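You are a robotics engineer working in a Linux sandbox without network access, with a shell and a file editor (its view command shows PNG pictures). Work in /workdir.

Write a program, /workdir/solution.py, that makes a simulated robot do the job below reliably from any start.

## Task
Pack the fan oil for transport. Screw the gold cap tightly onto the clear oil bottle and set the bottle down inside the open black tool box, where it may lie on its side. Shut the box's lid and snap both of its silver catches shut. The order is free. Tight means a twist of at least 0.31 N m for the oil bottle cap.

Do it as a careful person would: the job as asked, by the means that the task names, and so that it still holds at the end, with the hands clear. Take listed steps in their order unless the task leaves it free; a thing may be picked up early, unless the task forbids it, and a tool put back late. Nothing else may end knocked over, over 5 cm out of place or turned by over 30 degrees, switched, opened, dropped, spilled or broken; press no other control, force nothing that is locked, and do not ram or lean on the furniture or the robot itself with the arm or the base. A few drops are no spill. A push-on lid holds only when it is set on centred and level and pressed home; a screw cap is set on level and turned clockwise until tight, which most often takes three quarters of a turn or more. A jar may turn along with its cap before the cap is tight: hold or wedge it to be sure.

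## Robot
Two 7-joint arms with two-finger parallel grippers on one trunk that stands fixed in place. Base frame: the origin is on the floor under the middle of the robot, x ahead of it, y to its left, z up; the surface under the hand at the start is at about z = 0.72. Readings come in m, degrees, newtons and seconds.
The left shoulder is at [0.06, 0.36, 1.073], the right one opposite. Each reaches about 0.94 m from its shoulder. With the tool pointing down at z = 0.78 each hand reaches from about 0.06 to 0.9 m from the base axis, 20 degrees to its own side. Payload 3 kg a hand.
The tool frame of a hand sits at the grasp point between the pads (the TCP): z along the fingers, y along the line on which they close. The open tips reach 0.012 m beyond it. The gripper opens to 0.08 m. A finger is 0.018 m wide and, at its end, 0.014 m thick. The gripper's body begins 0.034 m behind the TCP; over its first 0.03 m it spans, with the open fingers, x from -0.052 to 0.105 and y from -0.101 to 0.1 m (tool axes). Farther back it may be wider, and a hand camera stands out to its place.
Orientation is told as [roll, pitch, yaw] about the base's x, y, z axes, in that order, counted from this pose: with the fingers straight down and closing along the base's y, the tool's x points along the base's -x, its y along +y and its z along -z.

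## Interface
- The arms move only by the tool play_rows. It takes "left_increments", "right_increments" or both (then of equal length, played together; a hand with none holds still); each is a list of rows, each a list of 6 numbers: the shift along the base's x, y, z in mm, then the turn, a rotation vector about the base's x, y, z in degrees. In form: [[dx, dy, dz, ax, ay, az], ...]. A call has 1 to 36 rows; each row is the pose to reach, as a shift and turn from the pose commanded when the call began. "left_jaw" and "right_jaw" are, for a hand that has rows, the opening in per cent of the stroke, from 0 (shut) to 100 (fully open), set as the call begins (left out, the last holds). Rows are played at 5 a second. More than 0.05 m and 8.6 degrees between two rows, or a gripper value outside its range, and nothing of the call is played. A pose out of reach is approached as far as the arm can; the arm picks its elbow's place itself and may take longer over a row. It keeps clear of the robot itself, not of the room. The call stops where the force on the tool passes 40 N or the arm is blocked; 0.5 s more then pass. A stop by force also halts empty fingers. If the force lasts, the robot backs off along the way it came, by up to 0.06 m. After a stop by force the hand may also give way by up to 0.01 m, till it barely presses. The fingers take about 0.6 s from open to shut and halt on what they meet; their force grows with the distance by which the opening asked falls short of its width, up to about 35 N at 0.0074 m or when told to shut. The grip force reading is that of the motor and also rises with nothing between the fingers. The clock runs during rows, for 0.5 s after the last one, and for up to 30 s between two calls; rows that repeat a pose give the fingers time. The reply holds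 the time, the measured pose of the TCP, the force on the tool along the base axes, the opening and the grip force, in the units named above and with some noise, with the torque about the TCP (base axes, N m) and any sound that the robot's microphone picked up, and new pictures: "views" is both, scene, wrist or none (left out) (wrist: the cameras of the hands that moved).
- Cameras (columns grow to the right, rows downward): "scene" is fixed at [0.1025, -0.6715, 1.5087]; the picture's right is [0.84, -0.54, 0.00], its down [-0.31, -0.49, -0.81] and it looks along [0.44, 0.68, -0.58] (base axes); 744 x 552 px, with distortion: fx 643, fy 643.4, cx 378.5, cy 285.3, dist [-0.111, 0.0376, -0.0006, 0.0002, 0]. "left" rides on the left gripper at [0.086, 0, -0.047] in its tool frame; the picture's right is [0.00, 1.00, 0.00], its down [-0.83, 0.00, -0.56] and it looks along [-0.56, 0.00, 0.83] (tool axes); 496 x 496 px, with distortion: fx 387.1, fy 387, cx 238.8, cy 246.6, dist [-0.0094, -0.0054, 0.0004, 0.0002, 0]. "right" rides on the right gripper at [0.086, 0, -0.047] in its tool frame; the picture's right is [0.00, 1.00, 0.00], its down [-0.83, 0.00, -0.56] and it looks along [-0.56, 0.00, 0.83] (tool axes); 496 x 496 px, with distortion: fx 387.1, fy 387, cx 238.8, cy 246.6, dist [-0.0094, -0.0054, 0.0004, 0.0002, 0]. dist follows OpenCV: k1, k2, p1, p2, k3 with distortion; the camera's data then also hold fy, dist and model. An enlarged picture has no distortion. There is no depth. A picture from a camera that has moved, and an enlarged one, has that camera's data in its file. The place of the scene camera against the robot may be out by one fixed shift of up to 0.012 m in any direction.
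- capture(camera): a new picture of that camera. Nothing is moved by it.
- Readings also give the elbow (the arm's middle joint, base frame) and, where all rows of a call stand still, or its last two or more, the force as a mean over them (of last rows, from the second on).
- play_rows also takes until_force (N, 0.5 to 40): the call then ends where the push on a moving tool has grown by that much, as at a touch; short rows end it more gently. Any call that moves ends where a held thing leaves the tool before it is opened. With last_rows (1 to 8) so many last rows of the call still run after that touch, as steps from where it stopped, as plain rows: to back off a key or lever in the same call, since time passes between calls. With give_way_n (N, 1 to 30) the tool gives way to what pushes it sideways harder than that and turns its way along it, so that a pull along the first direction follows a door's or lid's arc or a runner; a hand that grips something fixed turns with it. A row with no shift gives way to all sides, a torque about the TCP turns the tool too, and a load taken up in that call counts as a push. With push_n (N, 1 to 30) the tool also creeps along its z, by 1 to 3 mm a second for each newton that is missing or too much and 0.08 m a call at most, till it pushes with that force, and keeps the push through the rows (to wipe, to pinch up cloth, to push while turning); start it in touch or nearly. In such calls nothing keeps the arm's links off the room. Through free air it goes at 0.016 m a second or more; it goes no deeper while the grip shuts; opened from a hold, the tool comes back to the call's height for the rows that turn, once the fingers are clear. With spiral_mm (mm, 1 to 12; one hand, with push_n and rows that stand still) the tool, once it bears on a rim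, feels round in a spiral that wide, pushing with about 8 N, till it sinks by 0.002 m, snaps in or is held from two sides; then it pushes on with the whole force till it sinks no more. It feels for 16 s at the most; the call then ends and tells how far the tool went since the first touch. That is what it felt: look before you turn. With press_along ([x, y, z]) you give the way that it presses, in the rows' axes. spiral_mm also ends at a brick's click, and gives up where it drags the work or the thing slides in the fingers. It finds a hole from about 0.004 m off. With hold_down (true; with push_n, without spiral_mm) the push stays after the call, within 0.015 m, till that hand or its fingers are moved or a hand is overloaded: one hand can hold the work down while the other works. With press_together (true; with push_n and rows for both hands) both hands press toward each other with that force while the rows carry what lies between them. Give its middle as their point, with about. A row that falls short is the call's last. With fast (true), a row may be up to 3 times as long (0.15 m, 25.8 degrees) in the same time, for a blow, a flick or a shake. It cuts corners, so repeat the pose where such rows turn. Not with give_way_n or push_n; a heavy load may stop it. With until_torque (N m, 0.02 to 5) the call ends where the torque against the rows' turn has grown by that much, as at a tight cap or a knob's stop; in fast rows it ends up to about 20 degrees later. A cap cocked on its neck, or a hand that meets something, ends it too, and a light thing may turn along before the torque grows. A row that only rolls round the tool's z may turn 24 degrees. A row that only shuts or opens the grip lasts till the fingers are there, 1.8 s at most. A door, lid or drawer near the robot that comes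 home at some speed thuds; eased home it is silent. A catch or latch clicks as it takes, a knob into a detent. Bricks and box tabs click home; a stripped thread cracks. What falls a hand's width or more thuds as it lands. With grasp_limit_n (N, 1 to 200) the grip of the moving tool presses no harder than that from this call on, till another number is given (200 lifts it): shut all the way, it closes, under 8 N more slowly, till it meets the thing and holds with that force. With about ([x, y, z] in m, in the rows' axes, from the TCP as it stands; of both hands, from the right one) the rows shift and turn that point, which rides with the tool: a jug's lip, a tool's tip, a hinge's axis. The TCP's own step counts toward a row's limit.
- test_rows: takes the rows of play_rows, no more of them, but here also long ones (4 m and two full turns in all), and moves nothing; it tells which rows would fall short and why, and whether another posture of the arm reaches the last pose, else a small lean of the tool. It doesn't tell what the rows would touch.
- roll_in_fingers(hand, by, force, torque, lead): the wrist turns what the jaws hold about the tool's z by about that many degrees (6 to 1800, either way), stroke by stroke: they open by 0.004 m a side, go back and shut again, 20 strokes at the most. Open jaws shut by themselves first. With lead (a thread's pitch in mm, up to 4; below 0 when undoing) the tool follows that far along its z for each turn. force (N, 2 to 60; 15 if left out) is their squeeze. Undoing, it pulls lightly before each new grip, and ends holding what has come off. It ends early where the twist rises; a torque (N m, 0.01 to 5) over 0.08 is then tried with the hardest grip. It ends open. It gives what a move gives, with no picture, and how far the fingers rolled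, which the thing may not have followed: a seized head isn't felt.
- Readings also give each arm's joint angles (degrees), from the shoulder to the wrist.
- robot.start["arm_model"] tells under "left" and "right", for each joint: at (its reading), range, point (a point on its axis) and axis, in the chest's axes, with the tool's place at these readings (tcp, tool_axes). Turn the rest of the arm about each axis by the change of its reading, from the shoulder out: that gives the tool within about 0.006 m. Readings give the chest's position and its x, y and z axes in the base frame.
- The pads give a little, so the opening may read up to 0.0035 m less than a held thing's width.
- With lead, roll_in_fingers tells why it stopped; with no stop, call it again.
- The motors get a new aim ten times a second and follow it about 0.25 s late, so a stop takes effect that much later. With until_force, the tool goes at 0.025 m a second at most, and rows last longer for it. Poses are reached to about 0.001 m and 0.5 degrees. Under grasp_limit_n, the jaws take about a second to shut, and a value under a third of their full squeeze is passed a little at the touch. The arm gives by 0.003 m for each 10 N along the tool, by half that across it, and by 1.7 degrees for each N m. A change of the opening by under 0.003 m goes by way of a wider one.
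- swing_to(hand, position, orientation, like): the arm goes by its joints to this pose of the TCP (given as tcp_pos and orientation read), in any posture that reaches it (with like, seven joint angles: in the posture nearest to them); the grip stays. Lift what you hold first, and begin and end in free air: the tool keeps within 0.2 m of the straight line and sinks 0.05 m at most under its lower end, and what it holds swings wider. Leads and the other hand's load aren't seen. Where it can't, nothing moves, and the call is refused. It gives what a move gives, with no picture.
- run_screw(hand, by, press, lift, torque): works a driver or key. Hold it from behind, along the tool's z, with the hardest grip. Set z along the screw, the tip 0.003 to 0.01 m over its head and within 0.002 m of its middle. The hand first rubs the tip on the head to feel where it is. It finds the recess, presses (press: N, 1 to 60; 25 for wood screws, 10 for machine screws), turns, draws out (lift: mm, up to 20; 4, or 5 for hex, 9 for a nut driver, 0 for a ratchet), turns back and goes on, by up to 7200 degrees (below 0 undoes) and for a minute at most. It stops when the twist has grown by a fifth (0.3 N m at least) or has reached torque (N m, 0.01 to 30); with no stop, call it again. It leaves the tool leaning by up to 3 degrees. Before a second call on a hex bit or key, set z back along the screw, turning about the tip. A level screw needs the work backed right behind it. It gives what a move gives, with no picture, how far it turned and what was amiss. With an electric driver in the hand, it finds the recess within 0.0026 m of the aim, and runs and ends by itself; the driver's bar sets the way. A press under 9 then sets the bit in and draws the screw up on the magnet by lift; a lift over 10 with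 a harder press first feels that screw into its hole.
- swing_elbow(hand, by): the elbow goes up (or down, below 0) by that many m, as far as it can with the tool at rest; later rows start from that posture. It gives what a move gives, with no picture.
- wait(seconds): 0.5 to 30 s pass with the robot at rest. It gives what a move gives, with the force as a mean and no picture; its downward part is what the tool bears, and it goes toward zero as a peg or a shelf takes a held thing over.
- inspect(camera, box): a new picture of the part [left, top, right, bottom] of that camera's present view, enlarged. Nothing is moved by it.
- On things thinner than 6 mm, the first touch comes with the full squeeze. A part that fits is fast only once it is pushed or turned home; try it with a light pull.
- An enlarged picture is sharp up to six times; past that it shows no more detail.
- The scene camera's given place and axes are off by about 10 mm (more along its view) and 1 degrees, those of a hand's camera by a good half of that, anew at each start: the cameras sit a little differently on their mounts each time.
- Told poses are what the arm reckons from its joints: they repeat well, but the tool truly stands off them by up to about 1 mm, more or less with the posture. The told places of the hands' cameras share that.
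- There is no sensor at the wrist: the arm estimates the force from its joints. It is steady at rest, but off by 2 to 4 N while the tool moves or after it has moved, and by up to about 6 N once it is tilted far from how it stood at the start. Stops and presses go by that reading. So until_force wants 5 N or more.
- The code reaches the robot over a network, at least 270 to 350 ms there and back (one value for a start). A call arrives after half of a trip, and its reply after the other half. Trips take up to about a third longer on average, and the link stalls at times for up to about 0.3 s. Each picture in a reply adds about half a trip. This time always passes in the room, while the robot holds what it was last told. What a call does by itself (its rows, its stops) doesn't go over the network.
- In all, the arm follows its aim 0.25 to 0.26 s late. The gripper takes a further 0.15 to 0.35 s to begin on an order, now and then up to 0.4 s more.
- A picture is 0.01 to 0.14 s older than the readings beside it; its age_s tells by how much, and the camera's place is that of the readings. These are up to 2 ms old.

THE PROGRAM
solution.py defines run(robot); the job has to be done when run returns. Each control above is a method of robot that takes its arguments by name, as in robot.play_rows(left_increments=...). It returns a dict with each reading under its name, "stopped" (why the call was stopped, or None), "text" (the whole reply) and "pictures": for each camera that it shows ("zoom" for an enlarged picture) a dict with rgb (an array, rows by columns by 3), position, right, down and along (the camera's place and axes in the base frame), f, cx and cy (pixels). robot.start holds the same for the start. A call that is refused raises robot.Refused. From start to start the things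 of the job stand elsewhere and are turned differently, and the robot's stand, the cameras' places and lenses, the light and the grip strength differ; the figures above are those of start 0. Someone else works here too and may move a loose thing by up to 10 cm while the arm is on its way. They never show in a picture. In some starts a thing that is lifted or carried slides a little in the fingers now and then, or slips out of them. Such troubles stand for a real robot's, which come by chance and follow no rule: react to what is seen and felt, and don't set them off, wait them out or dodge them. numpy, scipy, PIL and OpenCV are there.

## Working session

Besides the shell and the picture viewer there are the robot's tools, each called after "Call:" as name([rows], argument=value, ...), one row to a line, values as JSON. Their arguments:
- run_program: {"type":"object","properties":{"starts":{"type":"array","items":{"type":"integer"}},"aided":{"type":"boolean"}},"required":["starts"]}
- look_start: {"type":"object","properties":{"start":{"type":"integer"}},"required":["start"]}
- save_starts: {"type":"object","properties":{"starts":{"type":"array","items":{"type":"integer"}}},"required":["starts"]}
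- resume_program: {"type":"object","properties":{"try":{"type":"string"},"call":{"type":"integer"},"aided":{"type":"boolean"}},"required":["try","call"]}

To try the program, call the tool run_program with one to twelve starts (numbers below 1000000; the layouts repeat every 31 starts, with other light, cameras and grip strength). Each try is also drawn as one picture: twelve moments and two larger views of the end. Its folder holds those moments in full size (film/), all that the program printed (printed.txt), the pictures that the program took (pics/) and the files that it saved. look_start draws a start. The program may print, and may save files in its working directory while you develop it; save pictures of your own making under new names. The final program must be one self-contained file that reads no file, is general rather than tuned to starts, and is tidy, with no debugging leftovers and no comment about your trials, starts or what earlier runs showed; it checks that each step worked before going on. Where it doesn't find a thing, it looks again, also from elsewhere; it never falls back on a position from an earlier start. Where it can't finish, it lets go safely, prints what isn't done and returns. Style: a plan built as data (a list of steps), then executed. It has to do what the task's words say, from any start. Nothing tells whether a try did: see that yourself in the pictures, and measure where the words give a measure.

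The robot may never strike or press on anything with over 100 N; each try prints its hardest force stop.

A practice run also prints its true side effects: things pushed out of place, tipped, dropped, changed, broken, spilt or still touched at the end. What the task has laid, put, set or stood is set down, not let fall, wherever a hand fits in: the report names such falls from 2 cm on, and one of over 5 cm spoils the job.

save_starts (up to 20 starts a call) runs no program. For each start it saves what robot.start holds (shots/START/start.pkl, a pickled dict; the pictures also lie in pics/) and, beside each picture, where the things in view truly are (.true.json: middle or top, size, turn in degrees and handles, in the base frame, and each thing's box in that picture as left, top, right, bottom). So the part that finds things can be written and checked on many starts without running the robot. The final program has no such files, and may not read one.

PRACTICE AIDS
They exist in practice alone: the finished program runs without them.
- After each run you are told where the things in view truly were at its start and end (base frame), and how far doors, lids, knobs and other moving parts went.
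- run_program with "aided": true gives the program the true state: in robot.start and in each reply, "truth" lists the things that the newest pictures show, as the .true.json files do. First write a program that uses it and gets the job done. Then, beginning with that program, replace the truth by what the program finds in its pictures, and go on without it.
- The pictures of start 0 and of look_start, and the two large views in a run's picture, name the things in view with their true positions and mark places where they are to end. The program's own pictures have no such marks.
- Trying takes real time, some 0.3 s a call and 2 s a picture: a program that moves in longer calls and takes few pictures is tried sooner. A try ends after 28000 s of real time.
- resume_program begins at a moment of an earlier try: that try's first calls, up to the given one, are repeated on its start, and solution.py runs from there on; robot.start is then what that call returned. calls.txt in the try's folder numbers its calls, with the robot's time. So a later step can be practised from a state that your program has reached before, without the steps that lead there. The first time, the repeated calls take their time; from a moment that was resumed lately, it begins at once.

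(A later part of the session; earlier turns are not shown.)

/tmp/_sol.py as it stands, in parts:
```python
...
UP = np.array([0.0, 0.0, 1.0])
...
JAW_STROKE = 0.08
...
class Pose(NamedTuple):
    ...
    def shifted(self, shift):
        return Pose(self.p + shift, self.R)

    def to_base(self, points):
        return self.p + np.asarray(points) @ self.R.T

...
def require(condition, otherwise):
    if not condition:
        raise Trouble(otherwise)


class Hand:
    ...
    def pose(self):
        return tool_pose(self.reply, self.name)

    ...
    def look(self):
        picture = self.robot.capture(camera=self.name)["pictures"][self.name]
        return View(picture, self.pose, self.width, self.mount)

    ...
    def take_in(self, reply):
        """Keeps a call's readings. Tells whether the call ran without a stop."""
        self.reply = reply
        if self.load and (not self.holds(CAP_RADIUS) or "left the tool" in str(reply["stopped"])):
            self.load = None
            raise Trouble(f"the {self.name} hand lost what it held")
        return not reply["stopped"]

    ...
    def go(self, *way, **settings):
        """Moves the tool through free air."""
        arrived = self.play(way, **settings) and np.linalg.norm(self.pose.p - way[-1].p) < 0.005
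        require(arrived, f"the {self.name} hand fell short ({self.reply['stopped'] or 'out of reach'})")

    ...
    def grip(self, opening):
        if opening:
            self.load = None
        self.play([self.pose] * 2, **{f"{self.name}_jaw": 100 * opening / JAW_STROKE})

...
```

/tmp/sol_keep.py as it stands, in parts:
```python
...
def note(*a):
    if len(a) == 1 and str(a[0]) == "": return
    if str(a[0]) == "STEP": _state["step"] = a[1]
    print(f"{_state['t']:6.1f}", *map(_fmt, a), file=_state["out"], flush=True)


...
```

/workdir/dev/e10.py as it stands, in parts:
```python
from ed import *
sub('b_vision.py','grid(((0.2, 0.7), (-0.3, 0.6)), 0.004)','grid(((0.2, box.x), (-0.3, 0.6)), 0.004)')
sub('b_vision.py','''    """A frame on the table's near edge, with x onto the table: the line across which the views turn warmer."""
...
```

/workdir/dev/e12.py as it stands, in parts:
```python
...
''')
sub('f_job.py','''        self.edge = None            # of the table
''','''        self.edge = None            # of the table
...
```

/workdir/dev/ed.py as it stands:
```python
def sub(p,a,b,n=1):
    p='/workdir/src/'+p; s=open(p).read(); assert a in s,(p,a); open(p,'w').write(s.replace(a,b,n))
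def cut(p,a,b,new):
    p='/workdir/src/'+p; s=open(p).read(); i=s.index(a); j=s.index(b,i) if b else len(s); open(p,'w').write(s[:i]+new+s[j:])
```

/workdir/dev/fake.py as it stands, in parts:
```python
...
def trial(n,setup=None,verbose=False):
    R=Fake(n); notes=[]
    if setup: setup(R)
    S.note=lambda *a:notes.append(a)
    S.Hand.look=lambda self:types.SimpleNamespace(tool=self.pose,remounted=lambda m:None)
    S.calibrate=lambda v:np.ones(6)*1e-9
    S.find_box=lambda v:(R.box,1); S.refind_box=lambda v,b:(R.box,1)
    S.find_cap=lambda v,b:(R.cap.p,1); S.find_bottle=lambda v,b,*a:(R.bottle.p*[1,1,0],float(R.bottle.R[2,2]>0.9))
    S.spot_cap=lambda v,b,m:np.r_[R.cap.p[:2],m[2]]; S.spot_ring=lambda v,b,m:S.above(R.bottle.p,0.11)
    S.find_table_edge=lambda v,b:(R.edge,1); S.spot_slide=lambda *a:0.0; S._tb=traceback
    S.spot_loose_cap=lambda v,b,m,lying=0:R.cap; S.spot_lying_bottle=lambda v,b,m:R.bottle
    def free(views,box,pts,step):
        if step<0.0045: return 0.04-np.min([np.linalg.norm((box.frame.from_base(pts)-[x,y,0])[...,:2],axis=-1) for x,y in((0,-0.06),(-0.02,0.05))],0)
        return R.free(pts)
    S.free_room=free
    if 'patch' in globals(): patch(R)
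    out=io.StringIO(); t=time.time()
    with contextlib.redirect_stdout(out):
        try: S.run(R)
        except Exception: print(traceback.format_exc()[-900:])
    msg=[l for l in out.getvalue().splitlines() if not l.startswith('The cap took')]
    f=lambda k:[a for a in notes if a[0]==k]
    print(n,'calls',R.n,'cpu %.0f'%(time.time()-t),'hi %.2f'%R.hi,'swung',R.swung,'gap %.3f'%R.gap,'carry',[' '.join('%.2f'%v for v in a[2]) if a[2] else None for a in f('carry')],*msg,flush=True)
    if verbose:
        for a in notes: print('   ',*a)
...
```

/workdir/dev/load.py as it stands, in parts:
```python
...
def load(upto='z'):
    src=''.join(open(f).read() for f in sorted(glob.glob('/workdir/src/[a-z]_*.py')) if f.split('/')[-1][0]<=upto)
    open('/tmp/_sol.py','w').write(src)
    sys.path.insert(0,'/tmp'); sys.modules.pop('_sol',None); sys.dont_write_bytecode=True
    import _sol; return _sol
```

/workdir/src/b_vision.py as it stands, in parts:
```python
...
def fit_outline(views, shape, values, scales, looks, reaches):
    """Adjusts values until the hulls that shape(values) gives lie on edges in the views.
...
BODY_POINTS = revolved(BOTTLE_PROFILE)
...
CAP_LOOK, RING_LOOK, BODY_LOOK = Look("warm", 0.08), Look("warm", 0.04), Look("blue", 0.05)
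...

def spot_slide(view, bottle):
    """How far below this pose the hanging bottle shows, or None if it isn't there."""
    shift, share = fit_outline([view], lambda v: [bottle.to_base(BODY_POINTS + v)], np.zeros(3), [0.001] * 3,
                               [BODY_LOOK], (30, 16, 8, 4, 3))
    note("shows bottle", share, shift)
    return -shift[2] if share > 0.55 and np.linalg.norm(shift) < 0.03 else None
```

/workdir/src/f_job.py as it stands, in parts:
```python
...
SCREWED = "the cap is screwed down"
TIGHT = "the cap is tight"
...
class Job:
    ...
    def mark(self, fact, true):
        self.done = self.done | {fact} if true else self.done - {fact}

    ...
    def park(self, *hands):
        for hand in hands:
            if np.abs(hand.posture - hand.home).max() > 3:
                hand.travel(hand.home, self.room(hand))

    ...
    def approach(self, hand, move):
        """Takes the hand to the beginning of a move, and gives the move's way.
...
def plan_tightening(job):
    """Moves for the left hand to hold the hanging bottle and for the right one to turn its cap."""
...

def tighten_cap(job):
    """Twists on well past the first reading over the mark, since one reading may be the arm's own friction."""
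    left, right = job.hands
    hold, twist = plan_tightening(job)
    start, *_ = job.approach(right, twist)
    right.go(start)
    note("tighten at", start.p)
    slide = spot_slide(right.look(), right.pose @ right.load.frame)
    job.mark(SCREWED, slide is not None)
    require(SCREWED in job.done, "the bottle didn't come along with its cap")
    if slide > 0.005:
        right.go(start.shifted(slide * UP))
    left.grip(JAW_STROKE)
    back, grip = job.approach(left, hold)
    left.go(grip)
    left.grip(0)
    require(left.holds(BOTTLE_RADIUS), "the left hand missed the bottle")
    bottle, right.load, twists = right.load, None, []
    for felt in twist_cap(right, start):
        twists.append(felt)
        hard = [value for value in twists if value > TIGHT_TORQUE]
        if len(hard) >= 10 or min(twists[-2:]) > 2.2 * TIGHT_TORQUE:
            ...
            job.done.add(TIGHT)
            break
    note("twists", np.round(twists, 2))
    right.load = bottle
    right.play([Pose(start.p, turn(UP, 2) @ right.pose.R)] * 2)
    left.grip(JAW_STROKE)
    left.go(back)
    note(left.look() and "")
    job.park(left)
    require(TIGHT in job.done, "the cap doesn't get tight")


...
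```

```bash
cd /workdir/dev; python3 - <<'EOF'
from ed import *
cut('b_vision.py','def spot_slide(',None,'''def spot_sag(view, bottle):
    """How far below this pose in the tool's frame the bottle shows, or None if it isn't there."""
    points = (view.tool @ bottle).to_base(BODY_POINTS)
    shift, share = fit_outline([view], lambda v: [points + v], np.zeros(3), [0.001] * 3, [BODY_LOOK],
                               (30, 16, 8, 4, 3))
    note("shows bottle", share, shift)
    return -shift[2] if share > 0.5 and np.linalg.norm(shift) < 0.035 else None


''')
cut('f_job.py','def tighten_cap(job):','    left.grip(JAW_STROKE)\n    back, grip','''def lift_bottle(job, hand, move):
    """Brings the cap to the beginning of a move, and gives that pose. If it has slid, the tool ends higher.

    The slide is the difference between two like views, which is free of the camera's error.
    It is rated a little short, so that a new grip takes the cap alone and not the ring below it.
    """
    standing = spot_sag(hand.look(), hand.load.frame)
    start, *_ = job.approach(hand, move)
    hand.go(start)
    note("tighten at", start.p)
    hanging = spot_sag(hand.look(), hand.load.frame)
    job.mark(SCREWED, hanging is not None)
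    require(SCREWED in job.done, "the bottle didn't come along with its cap")
    if standing is not None and hanging - standing > 0.007:
        hand.go(start.shifted((hanging - standing - 0.002) * UP))
    return start


def tighten_cap(job):
    """Twists on well past the first reading over the mark, since one reading may be the arm's own friction."""
    left, right = job.hands
    hold, twist = plan_tightening(job)
    start = lift_bottle(job, right, twist)
''')
sub('f_job.py','''    job.park(left)
    require(TIGHT''','''    job.park(left)
    right.take_in(left.reply)
    require(TIGHT''')
EOF
sed -i 's/S.spot_slide=/S.spot_sag=/' fake.py; python3 fake.py 2 | cut -c1-200; grep -n "def lift_bottle" -A52 ../src/f_job.py | tail -32; grep -l "SLID\|shows bottle.* -0.02" ../runs/02*/out.txt; python3 dig.py 02 | grep SLID | cut -c1-14,60-200
```

```text
2 calls 124 cpu 15 hi 0.15 swung 0 gap 0.020 carry ['0.97 0.80 0.07 0.14', '0.01 0.90 0.00 0.00', '0.09 0.91 0.00 0.00', '0.75 0.99 0.29 0.00'] The oil is packed.
541-    hold, twist = plan_tightening(job)
542-    start = lift_bottle(job, right, twist)
543-    left.grip(JAW_STROKE)
544-    back, grip = job.approach(left, hold)
545-    left.go(grip)
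546-    left.grip(0)
547-    require(left.holds(BOTTLE_RADIUS), "the left hand missed the bottle")
548-    bottle, right.load, twists = right.load, None, []
549-    for felt in twist_cap(right, start):
550-        twists.append(felt)
551-        hard = [value for value in twists if value > TIGHT_TORQUE]
552-        if len(hard) >= 10 or min(twists[-2:]) > 2.2 * TIGHT_TORQUE:
553-            print(f"The cap took a twist of {np.median(hard):.2f} N m.")
554-            job.done.add(TIGHT)
555-            break
556-    note("twists", np.round(twists, 2))
557-    right.load = bottle
558-    right.play([Pose(start.p, turn(UP, 2) @ right.pose.R)] * 2)
559-    left.grip(JAW_STROKE)
560-    left.go(back)
561-    note(left.look() and "")
562-    job.park(left)
563-    right.take_in(left.reply)
564-    require(TIGHT in job.done, "the cap doesn't get tight")
565-
566-
567-def stow_bottle(job):
568-    floor = job.box.frame.to_base(grid(((-0.19, 0.19), (-0.094, 0.094)), 0.004) + BOX_FLOOR * UP)
569-    free = free_room(job.views, job.box, floor + 0.004 * UP, 0.004)
570-    peaks = (free > 0.028) & (free == ndimage.maximum_filter(free, 7))
571-    spots = [(spot, (0.045 - room) / 0.03 + np.linalg.norm(spot - job.right.pose.p))
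572-             for spot, room in zip(floor[peaks], free[peaks])]
../runs/026_start1574/out.txtTraceback (most recent call last):
  File "/workdir/dev/dig.py", line 6, in <module>
    txt=open(d+'/out.txt').read(); out=[d.split('/')[-1].replace('start','')]
        ~~~~^^^^^^^^^^^^^^
FileNotFoundError: [Errno 2] No such file or directory: '/workdir/runs/020_start1242/out.txt'
```

```bash
cd /workdir; cat build.sh; ./build.sh; wc -l solution.py src/*.py; ls; ls dev | head -80
```

```text
#!/bin/bash
# dev build: ./build.sh [hookfile]; final build: ./build.sh final
cd /workdir
if [ "$1" = final ]; then cat src/[a-z]_*.py | grep -v '^ *note(' > solution.py; else cat src/[a-z]_*.py dev/wrap.py $1 > solution.py; fi
python3 -c "import ast;ast.parse(open('solution.py').read())" && wc -l solution.py; python3 -m pyflakes solution.py 2>/dev/null
1926 solution.py
  1926 solution.py
   258 src/a_head.py
   451 src/b_vision.py
   213 src/c_arms.py
   126 src/d_hand.py
   120 src/e_ways.py
   684 src/f_job.py
  3778 total
build.sh
dev
pics
runs
shots
solution.py
src
start0
a.txt
b.txt
cal0.py
caps.pkl
common.py
dig.py
e1.py
e10.py
e11.py
e12.py
e2.py
e3.py
e4.py
e5.py
e6.py
e7.py
e8.py
e9.py
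ed.py
exp.sh
fake.py
hook_capturn.py
hook_drop.py
hook_force.py
hook_moved.py
kin0.py
layouts.py
load.py
looks.py
m1.png
mont.py
mounts.pkl
ortho0.py
out.sh
src_v1
src_v2
src_v4
t_bias.py
t_bias2.py
t_cap3d.py
t_cap4.py
t_capatt.py
t_capdrop.py
t_catch.py
t_edge.py
t_edge2.py
t_edge3.py
t_free.py
t_hang.py
t_lid.py
t_lid2.py
t_lidstate.py
t_lying.py
t_pale.py
t_pale2.py
t_plan.py
t_refind.py
t_rel.py
t_ring.py
t_ring2.py
t_ring3.py
t_shape.py
t_vis.py
tab.py
v1.py
v2.py
v3.py
v4.py
v5.py
vis0.py
wrap.py
xlib.py
```

```bash
cd /workdir; cat src/f_job.py
```

```text
# ---------------------------------------------------------------- what is known

CAPPED = "the cap is set on the bottle"
SCREWED = "the cap is screwed down"
TIGHT = "the cap is tight"
STOWED = "the bottle is in the box"
SHUT = "the lid is shut"
SNAPPED = ("the left catch is shut", "the right catch is shut")

UNSEEN = Block(ORIGIN, (0.25, -2, 0), (2, 2, 1.08))     # all that may stand on the table
CAMERA_PLACE, CAMERA_AXIS = np.array([0.086, 0, -0.047]), np.array([-0.56, 0, 0.83])


class Job:
    """The two hands, what they have found out, and what they have done."""

    def __init__(self, robot):
        self.hands = self.left, self.right = [Hand(robot, name) for name in HANDS]
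        self.done = set()
        self.surveys = 0
        self.views = []             # of the last survey
        self.edge = None            # of the table
        self.free = None            # a map of how far each place on it is from any thing
        self.box = None
        self.bottle = None          # its foot and axis, while it is out of the hands
        self.cap = None             # its middle and axis, while it lies loose

    def mark(self, fact, true):
        self.done = self.done | {fact} if true else self.done - {fact}

    def other(self, hand):
        return self.right if hand is self.left else self.left

    def fixtures(self, ground=SMALL_THINGS):
        return [*FIXTURES, ground, *(self.box.blocks() if self.box else [UNSEEN])]

    def standing_bottle(self):
        return [bottle_block(self.bottle)] if self.bottle else []

    def room(self, hand, ground=SMALL_THINGS, bottle=True):
        """What the hand's arm has to keep clear of."""
        other = self.other(hand)
        blocks = self.fixtures(ground) + other.arm.blocks(other.posture, other.parts)
        return blocks + self.standing_bottle() if bottle else blocks

    def near_edge(self, place):
        """A cost for having a thing near the table's edge or beyond it."""
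        return 10 * max(0.15 - self.edge.from_base(place)[0], 0.0)

    def cramped(self, place):
        """A cost for standing the bottle near the box or near the table's edge."""
        gap = clearance(self.box.blocks(), place + np.outer([0.1, 0.2, 0.3], UP), 0)
        fits = min(gap, self.edge.from_base(place)[0]) > 0.035
        return ramp(gap, 0.16, 0.03) + self.near_edge(place) if fits else np.inf

    def gap_to_things(self, places):
        return ndimage.map_coordinates(self.free, (places[:, :2] - np.min(TABLE_AREA, axis=1)).T / MAP_STEP, order=1)

    def free_spots(self, near):
        """Places on the table round this one where a thing can be put, each with a cost, the best first."""
        places = grid(around(near, 0.3), 0.02).reshape(-1, 3) + above((0, 0), 0)
        spots = [(place, self.cramped(place) + ramp(gap, 0.08, 0) + 3 * level_distance(place, near))
                 for place, gap in zip(places, self.gap_to_things(places)) if gap > 0.035]
        return sorted((spot for spot in spots if np.isfinite(spot[1])), key=itemgetter(1))

    def among_things(self, options, radius):
        """Makes those ways dearer whose open fingers come down near other things."""
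        tips = np.outer([-1, 1], [0, radius + SLACK, 0])
        return [Option(way, cost + ramp(self.gap_to_things(way[1].to_base(tips)), 0.015, 0).sum())
                for way, cost in options]

    def park(self, *hands):
        for hand in hands:
            if np.abs(hand.posture - hand.home).max() > 3:
                hand.travel(hand.home, self.room(hand))

    def best_hand(self, options, fixed, opening, moving=None):
        """The hand that does one of the options best once the other is parked, and its move or None."""
        plans = [(hand, hand.plan(options, fixed + other.arm.blocks(other.home, other.parts), opening, moving=moving))
                 for hand, other in itertools.permutations(self.hands)]
        note("hands", [plan[1] and plan[1].cost for plan in plans])
        return min(plans, key=lambda plan: plan[1].cost if plan[1] else np.inf)

    def lanes(self, hand, goal):
        """For each of a few heights, the best clear way for the tool's load to a goal, with its cost.

        A low lane may end short of the goal, to rise beside what stands there.
        """
        def cost(lane):
            lengths = np.linalg.norm(np.diff(lane, axis=0), axis=1)
            return 15 * lengths @ ((lane[1:, 2] + lane[:-1, 2]) / 2 - lowest) + max(map(self.near_edge, lane))

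        start, room = hand.pose, self.room(hand)
        lowest = TABLE_Z + start.p[2] - start.to_base(hand.load.corners())[:, 2].min()
        corners = self.box.frame.to_base([[x, y, 0] for x in (-0.25, 0.25) for y in (-0.2, 0.08, 0.26)])
        for height, short in ((goal[2] - lowest, 0), (0.06, 0), (0.06, 0.08), (0.06, 0.14), (0.15, 0), (0.19, 0),
                              (0.37, 0)):
            end = goal + min(short, level_distance(start.p, goal)) * heading(bearing(start.p - goal))
            lanes = [np.array([start.p, *((x, y, lowest + height) for x, y, _ in (start.p, *bends, end)), end, goal])
                     for bends in itertools.product([start.p, *corners], [end, *corners])]
            for lane in sorted(lanes, key=cost):
                points = np.vstack(np.linspace(lane[1:-1], lane[2:], 25))
                tools = Pose(points, np.tile(start.R, (len(points), 1, 1)))
                if tool_clearance(room, tools, [hand.load]).min() > 0.015:
                    yield lane, cost(lane)
                    break

    def approach(self, hand, move):
        """Takes the hand to the beginning of a move, and gives the move's way.

        A load is carried slowly, as low as it can be, and over the table.
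        """
        require(move, f"the {hand.name} hand can't get there")
        goal = move.way[0]
        if hand.load:
            options = [Option(turning_along(lane, hand.pose.R, goal.R, turns), cost + abs(turns))
                       for lane, cost in self.lanes(hand, goal.p) for turns in (-1, 0, 1)]
            carry = hand.plan(options, self.room(hand, TABLE), onward=True)
            note("carry", len(options), carry and (carry.cost, carry.way[3].p[2], level_distance(carry.way[0].p, carry.way[12].p), level_distance(carry.way[12].p, goal.p)))
            if carry:
                hand.go(*without_halts(carry.way))
                note("carried", np.round(hand.posture - move.first))
                if hand.plan([Option(move.way)], move.room, onward=True):
                    return move.way
        hand.travel(move.first, self.room(hand))
        return move.way

    def bring_up(self, hand, move, opening):
        """Parks the other hand and takes this one, opened so wide, to the beginning of a move. Gives its way."""
        self.park(self.other(hand))
        hand.grip(opening)
        return self.approach(hand, move)

    def look_at(self, hand, point, distance, sides, leans=(0,)):
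        """Yields views of a point from those of these sides that the hand can reach."""
        self.park(self.other(hand))
        for side in sides:
            options = []
            for yaw, lean in itertools.product((-40, -20, 0, 20, 40), leans):
                R = pointing_down(side + yaw, lean)
                eye = point - distance * R @ CAMERA_AXIS
                if not behind_box(eye, point, self.box) and not behind(self.standing_bottle(), eye, point):
                    options.append(Option([Pose(eye - R @ CAMERA_PLACE, R)], abs(yaw) / 100))
            move = hand.plan(options, self.room(hand))
            if move:
                self.approach(hand, move)
                yield hand.look()


# ---------------------------------------------------------------- steps: looking

SURVEY = ((0.50, 0.45, -65, 0), (0.56, 0.22, 0, 28), (0.50, 0.02, 60, 0), (0.37, 0.22, 0, 0))
SURVEY_SHIFTS = ((0, 0, 0), (0.06, 0.08, -25), (0.03, -0.08, 25))


def survey(job):
    """Looks over the table with both hand cameras, each time from somewhat different places."""
    ahead, aside, turned = SURVEY_SHIFTS[job.surveys % len(SURVEY_SHIFTS)]
    job.views, job.surveys = [], job.surveys + 1
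    for hand in job.hands:
        views = [hand.look()]
        for x, y, yaw, lean in SURVEY:
            pose = Pose(np.array([x + ahead, hand.side * (y + aside) - 0.03, 1.24]),
                        pointing_down(hand.side * (yaw + turned), lean))
            move = hand.plan([Option([pose])], job.room(hand))
            if move:
                job.approach(hand, move)
                views.append(hand.look())
        job.park(hand)
        if not hand.mount.any():
            hand.mount = calibrate(views)
        job.views += [view.remounted(hand.mount) for view in views]


def locate_box(job, views):
    fits = [refind_box(views, replace(job.box, lid=lid)) for lid in (0, LID_OPEN)] if job.box else [find_box(views)]
    box, share = max(fits, key=itemgetter(1))
    note("box", box, [fit[1] for fit in fits])
    require(share > 0.34, "the tool box isn't seen")
    job.box = box
    job.mark(SHUT, box.lid == 0)


def find_things(job):
    survey(job)
    locate_box(job, job.views)
    job.bottle = job.cap = None
    if SHUT in job.done:
        return require(STOWED in job.done, "the lid has fallen shut too early")
    job.edge, clearness = find_table_edge(job.views, job.box)
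    note("edge", job.edge.p, bearing(job.edge.R[:, 0]), clearness)
    require(clearness > 0.25, "the table's edge isn't seen")
    job.free = free_room(job.views, job.box, grid(TABLE_AREA, MAP_STEP) + above((0, 0), 0.008), MAP_STEP)
    middle, gold = find_cap(job.views, job.box)
    note("found", middle, gold)
    require(gold > 0.45, "the cap isn't seen")
    high = middle[2] > TABLE_Z + CAP_ON_BOTTLE - 0.015
    job.mark(CAPPED, high or SCREWED in job.done)
    job.mark(STOWED, TIGHT in job.done and job.box.holds(middle))
    if high:
        job.bottle = job.box.standing(middle)
    else:
        job.cap = along(above(middle, CAP_HEIGHT / 2), UP)
    if CAPPED not in job.done:
        place, pale = find_bottle(job.views, job.box)
        note("found", place, pale)
        require(pale > 0.52, "the bottle isn't seen")
        job.bottle = job.box.standing(place)


def examine(job, hand, spot, middle, distance, side=0):
    """Looks at a thing on the table from one side after another until it is spotted, and gives its pose."""
    for view in job.look_at(hand, middle, distance, side + np.array([0, 180, 90, -90])):
        pose = spot(view, job.box, middle)
        if pose:
            return pose
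    raise Trouble("it isn't seen from close by")


def sight(job, hand, spot, middle, heights=(0.07,)):
    """Takes a close look at a thing from two sides, and gives its middle.

    The camera's error turns with the tool, so the two sights together are free of it.
    """
    for _ in range(3):
        options = [Option([Pose(middle + height * UP, pointing_down(yaw + part * swing)) for part in (0, 1)],
                          60 / abs(swing) + 10 * height)
                   for yaw in YAWS for swing in (-130, -70, 70, 130) for height in heights]
        sights = []
        for pose in job.approach(hand, hand.plan(options, job.room(hand))):
            hand.go(pose)
            view = hand.look()
            middle = spot(view, job.box, middle)
            require(middle is not None, "it is no longer there")
            if level_distance(middle, pose.p) > 0.012:
                break
            sights.append((middle, view.tool.R))
        else:
            (first, first_axes), (middle, axes) = sights
            error = np.linalg.solve((first_axes - axes)[:2, :2], (first - middle)[:2])
            note("bias", error, middle - axes[:, :2] @ error)
            if np.linalg.norm(error) < 0.007:
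                return middle - axes[:, :2] @ error
    raise Trouble("the sights don't agree")


def sight_capped_bottle(job, hand):
    """Gives the middle of the cap on the standing bottle."""
    job.park(job.other(hand))
    middle = sight(job, hand, spot_cap, job.bottle.p + CAP_ON_BOTTLE * UP, (0.07, 0.13, 0.2))
    job.bottle = job.box.standing(middle)
    return middle


def look_at_box(job):
    views = list(job.look_at(job.right, job.box.frame.to_base([0, 0, 0.19]), 0.42, (-60, 60), (0, 15)))
    locate_box(job, views)
    return views


# ---------------------------------------------------------------- steps: the cap

def take(job, hand, move, radius=CAP_RADIUS):
    """Goes down the first leg of a move and shuts the fingers on a round thing. Gives the move's way."""
    way = over, grip, *_ = job.bring_up(hand, move, 2 * radius + SLACK)
    hand.go(grip.shifted(0.03 * unit(over.p - grip.p)))
    require(not hand.touch(grip), "the fingers met something")
    hand.settle(grip)
    hand.grip(0)
    note("take", hand.pose.p - grip.p, hand.width)
    require(hand.holds(radius), "the fingers missed")
    return way


def plan_on_table(job, options, radius=CAP_RADIUS):
    fixed = job.fixtures(TABLE) + job.standing_bottle()
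    return job.best_hand(job.among_things(options, radius), fixed, 2 * radius + SLACK)


def move_on_table(job, hand, move, radius=CAP_RADIUS):
    """Takes a round thing along a move and lets go once it bears, or else takes it back. Gives the grip's place."""
    _, grip, *way, clear = take(job, hand, move, radius)
    if not (hand.play(way, step=0.01, angle=5) and hand.holds(radius) and hand.touch(way[-1].shifted(-0.025 * UP))):
        hand.play([pose.shifted(0.04 * UP) for pose in (hand.pose, grip)], step=0.01, angle=5)
        if hand.holds(radius):
            hand.touch(grip)
        raise Trouble("it couldn't be set down there")
    note(hand.look() and "")
    hand.release(clear)
    return way[-1].p


def draw_out(job, thing, length, holds, radius):
    """Takes a lying thing to where the cap, a length along its axis, has more room. Gives the cap's new place.

    The holds are the lengths at which it may be taken.
    """
    def swept(way):
        _, grip, lifted, last, _ = way
        axis = grip.from_base(thing.to_base(np.linspace(0 * UP, length * UP, 5)))
        return np.array([pose.to_base(axis) for pose in (grip, *through([lifted, last]))])

    grips = [Pose(above(thing.to_base(hold * UP), LOW_GRIP), pointing_down(bearing(thing.R[:, 2]) + facing, lean))
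             for hold in holds for facing in (0, 180) for lean in (0, -15, 15, 30, 45)]
    options = []
    for way, cost in shifting_ways(grips, job.free_spots(grips[0].p), range(-135, 136, 45)):
        gaps = np.min([block.distance(swept(way)) for block in (job.box.body_block(), *job.standing_bottle())], axis=0)
        if gaps.min() >= min(gaps[0].min(), 0.03):
            options.append(Option(way, cost + 4 * ramp(gaps[-1, -1], 0.22, 0)))
    hand, move = plan_on_table(job, options, radius)
    move_on_table(job, hand, move, radius)
    return swept(move.way)[-1, -1]


def make_room_at_cap(job, room=0.08):
    """Moves the open bottle aside, just over the table, if it stands this close to the cap. Tells whether it did."""
< truncated lines 317-359 >
...)
    grips = [(Pose(middle + CAP_GRIP * UP, pointing_down(yaw, lean)), lean)
             for yaw in YAWS for lean in (-20, -10, 0, 12, 24, 34)]
    options = [Option([grip.shifted(0.06 * UP), grip], abs(lean) / 40) for grip, lean in grips]
    take(job, hand, hand.plan(job.among_things(options, CAP_RADIUS), job.room(hand, TABLE)))
    tool = hand.taken_at = hand.pose
    hand.load, job.cap = cap_block(along(tool.from_base(middle) * [1, 0, 1], UP @ tool.R)), None


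def feel_for_neck(hand, seat):
    """Dabs the held cap down wherever the neck most likely is, until it goes over the neck."""
    places = grid(around(seat.p, 0.005), 0.0002) + seat.p * UP
    likely = np.exp(-np.linalg.norm(places - seat.p, axis=-1) / 0.0015)
    height = 0.028
    for _ in range(30):
        place, _ = best_of(places, ndimage.uniform_filter(likely, 7))
        hand.settle(Pose(place + (height + 0.0075) * UP, seat.R), within=0.0006)
        hand.play([hand.pose.shifted(-(height + 0.0155) * UP)], step=0.003, until_force=6)
        note("seat", hand.pose.p - seat.p)
        height = hand.pose.p[2] - seat.p[2]
        if height < BOTTLE_HEIGHT - THREAD_HEIGHT - 0.004:
            return height > -0.005
        likely *= np.maximum(ramp(level_distance(places, hand.pose.p), 0.0005, 0.0011), 0.03)
        hand.play([hand.pose.shifted(0.006 * UP)])
    return False


def set_cap_on(job):
    hand = job.left
    ring = sight(job, hand, spot_ring, above(job.bottle.p, RING_HEIGHT))
    job.bottle = job.box.standing(ring)
    held = hand.load.frame
    lean = np.degrees(np.arctan2(held.R[0, 2], -held.R[2, 2]))
    seats = [Pose(above(ring, THREAD_HEIGHT + CAP_HEIGHT / 2) - R @ held.p, R)
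             for R in (pointing_down(yaw, lean) for yaw in YAWS)]
    options = [Option([seat.shifted(0.045 * UP), seat]) for seat in seats]
    over, seat = job.approach(hand, hand.plan(options, job.room(hand, bottle=False), CAP_OPENING))
    note(hand.look() and "")
    require(feel_for_neck(hand, seat), "the cap didn't go over the neck")
    hand.let_go()
    hand.go(over)
    job.done.add(CAPPED)


def screw_cap_down(job):
    """Turns the cap, pressing lightly, through the three quarters of a turn that its thread takes."""
    hand, turned = job.left, 0
    while turned < 270:
        place = sight_capped_bottle(job, hand) + 0.008 * UP
        options = [option for size in (280, 140, 95, 60) for option in strokes(place, size, 0.04)]
        _, start, halfway, *_ = take(job, hand, hand.plan(options, job.room(hand, bottle=False), CAP_OPENING))
        half = turn_between(start.R, halfway.R)[2]
        for _ in range(2):
            hand.play([hand.pose._replace(R=turn(UP, half) @ hand.pose.R)], push_n=8)
            note("stroke", half, hand.pose.p - start.p)
        hand.release(hand.pose.shifted(0.05 * UP), ease=0.0025)
        turned -= 2 * half
    job.done.add(SCREWED)


# ---------------------------------------------------------------- steps: the bottle

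def stand_bottle_up(job):
    """Raises the capped bottle if it has fallen over."""
    for _ in range(4):
        if job.bottle:
            return
        hand = min(job.hands, key=lambda hand: level_distance(hand.arm.points[0], job.cap.p))
        bottle = examine(job, hand, spot_lying_bottle, job.cap.p, 0.3)
        places = [above(bottle.to_base(length * UP), 0) for length in (0.02, 0.06, 0.11)]
        spots = [(place, job.cramped(place)) for place in places]
        hand, move = plan_on_table(job, raising_ways(bottle.p, bearing(bottle.R[:, 2]), CAP_ON_BOTTLE, 90, spots))
        if move:
            job.bottle = job.box.standing(move_on_table(job, hand, move))
        else:
            job.cap = along(draw_out(job, bottle, CAP_ON_BOTTLE, (0.06, 0.04, 0.02), BOTTLE_RADIUS), UP)
    require(job.bottle, "there is no room to raise the bottle")


def pick_bottle(job, hand):
    middle = sight_capped_bottle(job, hand)
    options = [Option([Pose(middle + rise * UP, pointing_down(yaw)) for rise in (0.055, 0)]) for yaw in YAWS]
    take(job, hand, hand.plan(options, job.room(hand, bottle=False), CAP_OPENING))
    hand.taken_at = hand.pose
    hand.load, job.bottle = bottle_block(along(CAP_ON_BOTTLE * UP, -UP)), None


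def set_down(job, hand, options):
    """Lowers the load along the best of the options until it bears, and lets go. Gives its pose."""
    _, down = job.approach(hand, hand.plan(options, job.room(hand, TABLE), CAP_OPENING))
    note(hand.look() and "")
    require(hand.touch(down.shifted(-0.012 * UP)), "nothing bears the load")
    require(hand.pose.p[2] < down.p[2] + 0.035, "something is in the way")
    note("down", hand.pose.p - down.p)
    thing = hand.pose @ hand.load.frame
    hand.release(down.shifted(0.06 * UP))
    return thing


def stand_bottle(job, hand, spots, rise):
    """Stands the held bottle on the best of these (place, cost) spots, coming from rise over it."""
    options = [Option([Pose(spot - R @ hand.load.frame.p + height * UP, R) for height in (rise, 0)], cost)
               for spot, cost in sorted(spots, key=itemgetter(1))[:16] for R in map(pointing_down, YAWS)]
    job.bottle = job.box.standing(set_down(job, hand, options).p)
    note("stood", job.bottle.p)


def bring_bottle_near(job):
    """Where the right hand can't well get at the bottle, the left one stands it where it can."""
    def in_reach(place):
        move = job.right.plan(strokes(place + CAP_ON_BOTTLE * UP, 70, 0.075), job.fixtures())
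        return move and move.cost < 1.9

    if in_reach(job.bottle.p):
        return
    shoulder = job.right.arm.points[0]
    spots = [(place, cost + ramp(level_distance(place, shoulder), 0.68, 0.8))
             for place, cost in job.free_spots(job.bottle.p) if level_distance(place, shoulder) < 0.77]
    spots = list(itertools.islice((spot for spot in sorted(spots, key=itemgetter(1)) if in_reach(spot[0])), 4))
    require(spots, "there is no free place for the bottle between the hands")
    pick_bottle(job, job.left)
    stand_bottle(job, job.left, spots, 0.06)


def plan_tightening(job):
    """Moves for the left hand to hold the hanging bottle and for the right one to turn its cap."""
    left, right, plans = job.left, job.right, []
    here, fixed = right.pose.p, job.fixtures()
    places = np.array([above(place, height) for place in grid(around(here, 0.21), 0.07).reshape(-1, 3)
                       for height in (0.17, 0.26)])
    places = places[clearance(fixed, np.linspace(places, places - BODY_GRIP * UP, 4, axis=1), BOTTLE_RADIUS) > 0.025]
    costs = [3 * np.linalg.norm(place - here) + 5 * (place - here)[2] + job.near_edge(place) for place in places]
    for cost, place in sorted(zip(costs, places), key=itemgetter(0)):
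        hold = left.plan([Option([level_grip(place - back * heading(yaw), yaw) for back in (0.11, 0)])
                          for yaw in YAWS], fixed, JAW_STROKE)
        twist = hold and right.plan(strokes(place + (CAP_ON_BOTTLE - BODY_GRIP) * UP, TWIST_STROKE),
                                    fixed + left.arm.blocks(hold.last, GRIPPER), CAP_OPENING)
        if twist:
            plans.append((hold.cost + twist.cost + cost, hold, twist))
        if len(plans) > 5:
            break
    require(plans, "there is no room for both hands at the bottle")
    note("tighten plans", [plan[0] for plan in plans])
    return min(plans, key=itemgetter(0))[1:]


def twist_cap(hand, start):
    """Turns the cap bit by bit, taking new grips as needed, and yields the twist that the two arms feel."""
    for stroke in range(6):
        if stroke or np.linalg.norm(hand.pose.p - start.p) > 0.004:
            hand.grip(0.036)
            hand.play([start], angle=20)
            hand.grip(0)
        readings = []
        for angle in range(0, TWIST_STROKE + 1, 6):
            if not (hand.holds(CAP_RADIUS) and hand.play([Pose(start.p, turn(UP, -angle) @ start.R)] * 4)):
                break
            readings.append((hand.reply["right_ft_torque"][2] - hand.reply["left_ft_torque"][2]) / 2)
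            yield readings[-1] - readings[0]


def lift_bottle(job, hand, move):
    """Brings the cap to the beginning of a move, and gives that pose. If it has slid, the tool ends higher.

    The slide is the difference between two like views, which is free of the camera's error.
    It is rated a little short, so that a new grip takes the cap alone and not the ring below it.
    """
    standing = spot_sag(hand.look(), hand.load.frame)
    start, *_ = job.approach(hand, move)
    hand.go(start)
    note("tighten at", start.p)
    hanging = spot_sag(hand.look(), hand.load.frame)
    job.mark(SCREWED, hanging is not None)
    require(SCREWED in job.done, "the bottle didn't come along with its cap")
    if standing is not None and hanging - standing > 0.007:
        hand.go(start.shifted((hanging - standing - 0.002) * UP))
    return start


def tighten_cap(job):
    """Twists on well past the first reading over the mark, since one reading may be the arm's own friction."""
    left, right = job.hands
    hold, twist = plan_tightening(job)
    start = lift_bottle(job, right, twist)
    left.grip(JAW_STROKE)
    back, grip = job.approach(left, hold)
    left.go(grip)
    left.grip(0)
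    require(left.holds(BOTTLE_RADIUS), "the left hand missed the bottle")
    bottle, right.load, twists = right.load, None, []
    for felt in twist_cap(right, start):
        twists.append(felt)
        hard = [value for value in twists if value > TIGHT_TORQUE]
        if len(hard) >= 10 or min(twists[-2:]) > 2.2 * TIGHT_TORQUE:
            print(f"The cap took a twist of {np.median(hard):.2f} N m.")
            job.done.add(TIGHT)
            break
    note("twists", np.round(twists, 2))
    right.load = bottle
    right.play([Pose(start.p, turn(UP, 2) @ right.pose.R)] * 2)
    left.grip(JAW_STROKE)
    left.go(back)
    note(left.look() and "")
    job.park(left)
    right.take_in(left.reply)
    require(TIGHT in job.done, "the cap doesn't get tight")


def stow_bottle(job):
    floor = job.box.frame.to_base(grid(((-0.19, 0.19), (-0.094, 0.094)), 0.004) + BOX_FLOOR * UP)
    free = free_room(job.views, job.box, floor + 0.004 * UP, 0.004)
    peaks = (free > 0.028) & (free == ndimage.maximum_filter(free, 7))
    spots = [(spot, (0.045 - room) / 0.03 + np.linalg.norm(spot - job.right.pose.p))
             for spot, room in zip(floor[peaks], free[peaks])]
    require(spots, "there is no free place in the box")
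    stand_bottle(job, job.right, spots, BOX_HEIGHT + 0.025)
    middle, gold = find_cap([job.right.look(), *look_at_box(job)], job.box)
    note("stowed", job.box.frame.from_base(job.bottle.p), job.box.frame.from_base(middle), gold)
    require(gold > 0.45 and job.box.holds(middle), "the bottle isn't seen in the box")
    job.done.add(STOWED)


# ---------------------------------------------------------------- steps: the box

def check_lid(job):
    look_at_box(job)
    require(SHUT in job.done, "the lid is open")


def shut_lid(job):
    angles = np.linspace(LID_OPEN, 10, 17)
    moving = [replace(job.box, lid=angle).blocks() for angle in (angles[0], *angles, angles[-1])]
    hand, move = job.best_hand(lid_ways(job.box, angles), [*FIXTURES, SMALL_THINGS], JAW_STROKE, moving)
    way = job.bring_up(hand, move, JAW_STROKE)
    note(hand.look() and "")
    require(not hand.touch(way[1]), "the fingers met the lid")
    hand.go(*way[2:-1], angle=5)
    note(hand.look() and "")
    hand.go(way[-1], step=0.006)
    job.box = replace(job.box, lid=0)
    check_lid(job)


def snap_catch(job, index):
    fixed = [*FIXTURES, SMALL_THINGS, job.box.body_block(), *job.box.lid_blocks()]
    for depth in (0.014, 0.011):
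        options = catch_ways(job.box.catch_frame(CATCH_PLACES[index]), depth)
        hand, move = job.best_hand(options, fixed, 0)
        way = job.bring_up(hand, move, 0)
        note(hand.look() and "")
        hand.go(way[1])
        hand.play(way[2:], step=0.005)
        heard = hand.reply.get("heard")
        note("catch", heard, hand.reply["stopped"], hand.look() and "")
        if "click" in str(heard):
            return job.done.add(SNAPPED[index])
    raise Trouble("the catch didn't click")


def free_hands(job):
    """Puts back what the hands hold, and takes them clear."""
    for hand in job.hands:
        with contextlib.suppress(Trouble):
            hand.play([hand.pose])
        if hand.load:
            set_down(job, hand, [Option([hand.taken_at.shifted(0.06 * UP), hand.taken_at])])
        elif hand.pose.p[2] < UNSEEN.high[2]:
            hand.let_go()
            hand.play([hand.pose.shifted(-0.07 * hand.pose.R[:, 2])], step=0.01)
        job.park(hand)


# ---------------------------------------------------------------- the plan

class Step(NamedTuple):
    name: str
    action: Callable
    serves: str = ""        # the step is left out once this holds


PLAN = [
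    Step("free the hands", free_hands),
    Step("find the things", find_things),
    Step("make room for a hand at the cap", make_room_at_cap, CAPPED),
    Step("see that the cap stands on its rim", stand_cap_up, CAPPED),
    Step("pick up the cap", pick_cap, CAPPED),
    Step("set the cap on the bottle", set_cap_on, CAPPED),
    Step("screw the cap down", screw_cap_down, SCREWED),
    Step("see that the bottle stands", stand_bottle_up, STOWED),
    Step("bring the bottle near the right hand", bring_bottle_near, STOWED),
    Step("pick up the bottle", lambda job: pick_bottle(job, job.right), STOWED),
    Step("tighten the cap", tighten_cap, TIGHT),
    Step("stand the bottle in the box", stow_bottle, STOWED),
    Step("shut the lid", shut_lid, SHUT),
    Step("snap the left catch", partial(snap_catch, index=0), SNAPPED[0]),
    Step("snap the right catch", partial(snap_catch, index=1), SNAPPED[1]),
    Step("check the lid", check_lid),
    Step("take the hands clear", free_hands),
]
TRIES = 5


def run(robot):
    """Takes the steps in turn. After a trouble it begins again, leaving out what is done.

    When a step has used up its tries, only the last one is still taken.
    """
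    job, steps, failed = Job(robot), list(PLAN), []
    while steps:
        step = steps.pop(0)
        try:
            if step.serves not in job.done:
                note("STEP", step.name)
                step.action(job)
        except (Trouble, robot.Refused, ValueError) as trouble:
            print(f"Couldn't {step.name}: {trouble}")
            note("TROUBLE", trouble, _tb.format_exc() if isinstance(trouble, ValueError) else "")
            failed.append(step)
            if failed.count(step) < TRIES:
                steps = list(PLAN)
            else:
                steps = steps[-1:]
            for hand in job.hands:
                hand.variety = 0.3 * failed.count(step)
    undone = [fact for fact in (TIGHT, STOWED, SHUT, *SNAPPED) if fact not in job.done]
    print("Not achieved: " + "; ".join(undone) if undone else "The oil is packed.")
```

Call:
run_program(starts=[575145,1574,2001,2002], aided=true)

```text
start 575145: the program ran to its end; ended at 373 s after 187 calls; force stops 0; side effects: none; picture: runs/039_start575145/film.png
truly, at the start (base frame, m): oil bottle middle [0.585, 0.072, 0.786], turned 58.0 degrees; tool box top [0.483, -0.215, 0.724], turned 97.0 degrees; tool box lid middle [0.31, -0.237, 0.938], turned to 105.0 degrees (shut 0.0, open 105.0); right tool box catch middle [0.596, -0.088, 0.828], turned to 60.1 degrees (shut 0.0, open 100.0); left tool box catch middle [0.624, -0.31, 0.828], turned to 60.1 degrees (shut 0.0, open 100.0)
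truly, at the end (base frame, m): oil bottle middle [0.548, -0.246, 0.79], turned -43.0 degrees; tool box lid middle [0.485, -0.215, 0.887], turned to -0.0 degrees (shut 0.0, open 105.0); right tool box catch middle [0.582, -0.09, 0.843], turned to 0.0 degrees (shut 0.0, open 100.0); left tool box catch middle [0.61, -0.313, 0.843], turned to 0.0 degrees (shut 0.0, open 100.0)
truly, parts that move: tool box lid turns from 0 (shut) to 105 (open) degrees: 105 at the start, -0 to 105 on the way, -0 at the end; right tool box catch turns from 0 (shut) to 100 (open) degrees: 60.1 at the start, 0 to 60.4 on the way, 0 at the end; left tool box catch turns from 0 (shut) to 100 (open) degrees: 60.1 at the start, 0 to 60.3 on the way, 0 at the end; left table drawer slides from 0 (shut) to 300 (open) mm: 0 at the start, 0 to 0 on the way, 0 at the end; rim ring clip turns from 0 (shut) to 80 (open) degrees: 80 at the start, 80 to 80 on the way, 80 at the end
The cap took a twist of 0.53 N m.
The oil is packed.

start 1574: the program ran to its end; ended at 409 s after 205 calls; force stops 0; side effects: none; picture: runs/039_start1574/film.png
truly, at the start (base frame, m): oil bottle middle [0.615, 0.101, 0.786], turned 82.0 degrees; tool box top [0.621, -0.263, 0.724], turned -77.0 degrees; tool box lid middle [0.791, -0.223, 0.938], turned to 105.0 degrees (shut 0.0, open 105.0); right tool box catch middle [0.522, -0.401, 0.828], turned to 60.1 degrees (shut 0.0, open 100.0); left tool box catch middle [0.471, -0.183, 0.828], turned to 60.1 degrees (shut 0.0, open 100.0)
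truly, at the end (base frame, m): oil bottle middle [0.559, -0.241, 0.79], turned 18.0 degrees; tool box lid middle [0.619, -0.263, 0.887], turned to -0.0 degrees (shut 0.0, open 105.0); right tool box catch middle [0.535, -0.397, 0.843], turned to 0.0 degrees (shut 0.0, open 100.0); left tool box catch middle [0.485, -0.179, 0.843], turned to 0.1 degrees (shut 0.0, open 100.0)
truly, parts that move: tool box lid turns from 0 (shut) to 105 (open) degrees: 105 at the start, -0 to 105 on the way, -0 at the end; right tool box catch turns from 0 (shut) to 100 (open) degrees: 60.1 at the start, 0 to 60.3 on the way, 0 at the end; left tool box catch turns from 0 (shut) to 100 (open) degrees: 60.1 at the start, 0.1 to 60.3 on the way, 0.1 at the end; left table drawer slides from 0 (shut) to 300 (open) mm: 0 at the start, 0 to 0 on the way, 0 at the end; rim ring clip turns from 0 (shut) to 80 (open) degrees: 80 at the start, 80 to 80 on the way, 80 at the end; right table drawer slides from 0 (shut) to 300 (open) mm: 0 at the start, 0 to 0 on the way, 0 at the end
The cap took a twist of 0.46 N m.
The oil is packed.

start 2001: the program ran to its end; ended at 387 s after 191 calls; force stops 0; side effects: none; picture: runs/039_start2001/film.png
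truly, at the start (base frame, m): oil bottle middle [0.55, 0.129, 0.786], turned -53.0 degrees; tool box top [0.662, -0.329, 0.724], turned -68.0 degrees; tool box lid middle [0.823, -0.263, 0.938], turned to 105.0 degrees (shut 0.0, open 105.0); right tool box catch middle [0.586, -0.481, 0.828], turned to 60.1 degrees (shut 0.0, open 100.0); left tool box catch middle [0.501, -0.274, 0.828], turned to 60.1 degrees (shut 0.0, open 100.0)
truly, at the end (base frame, m): oil bottle middle [0.596, -0.326, 0.79], turned -149.0 degrees; tool box lid middle [0.66, -0.329, 0.887], turned to -0.0 degrees (shut 0.0, open 105.0); right tool box catch middle [0.599, -0.476, 0.843], turned to 0.1 degrees (shut 0.0, open 100.0); left tool box catch middle [0.514, -0.268, 0.843], turned to 0.1 degrees (shut 0.0, open 100.0)
truly, parts that move: tool box lid turns from 0 (shut) to 105 (open) degrees: 105 at the start, -0 to 105 on the way, -0 at the end; right tool box catch turns from 0 (shut) to 100 (open) degrees: 60.1 at the start, 0.1 to 60.4 on the way, 0.1 at the end; left tool box catch turns from 0 (shut) to 100 (open) degrees: 60.1 at the start, 0.1 to 60.3 on the way, 0.1 at the end; left table drawer slides from 0 (shut) to 300 (open) mm: 0 at the start, 0 to 0 on the way, 0 at the end; rim ring clip turns from 0 (shut) to 80 (open) degrees: 80 at the start, 80 to 80 on the way, 80 at the end; right table drawer slides from 0 (shut) to 300 (open) mm: 0 at the start, 0 to 0 on the way, 0 at the end
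The cap took a twist of 0.46 N m.
The oil is packed.

start 2002: the program ran to its end; ended at 415 s after 214 calls; force stops 0; side effects: none; picture: runs/039_start2002/film.png
truly, at the start (base frame, m): oil bottle middle [0.648, 0.157, 0.786], turned 28.0 degrees; tool box top [0.588, -0.278, 0.724], turned -72.0 degrees; tool box lid middle [0.754, -0.224, 0.938], turned to 105.0 degrees (shut 0.0, open 105.0); right tool box catch middle [0.501, -0.424, 0.828], turned to 60.1 degrees (shut 0.0, open 100.0); left tool box catch middle [0.431, -0.211, 0.828], turned to 60.1 degrees (shut 0.0, open 100.0)
truly, at the end (base frame, m): tool box lid middle [0.586, -0.278, 0.887], turned to -0.0 degrees (shut 0.0, open 105.0); right tool box catch middle [0.514, -0.419, 0.843], turned to 0.0 degrees (shut 0.0, open 100.0); left tool box catch middle [0.445, -0.206, 0.843], turned to 0.1 degrees (shut 0.0, open 100.0)
truly, parts that move: tool box lid turns from 0 (shut) to 105 (open) degrees: 105 at the start, -0 to 105 on the way, -0 at the end; right tool box catch turns from 0 (shut) to 100 (open) degrees: 60.1 at the start, 0 to 60.4 on the way, 0 at the end; left tool box catch turns from 0 (shut) to 100 (open) degrees: 60.1 at the start, 0.1 to 60.3 on the way, 0.1 at the end; left table drawer slides from 0 (shut) to 300 (open) mm: 0 at the start, 0 to 0 on the way, 0 at the end; rim ring clip turns from 0 (shut) to 80 (open) degrees: 80 at the start, 80 to 80 on the way, 80 at the end; right table drawer slides from 0 (shut) to 300 (open) mm: 0 at the start, 0 to 0 on the way, 0 at the end
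The cap took a twist of 0.59 N m.
The oil is packed.
```

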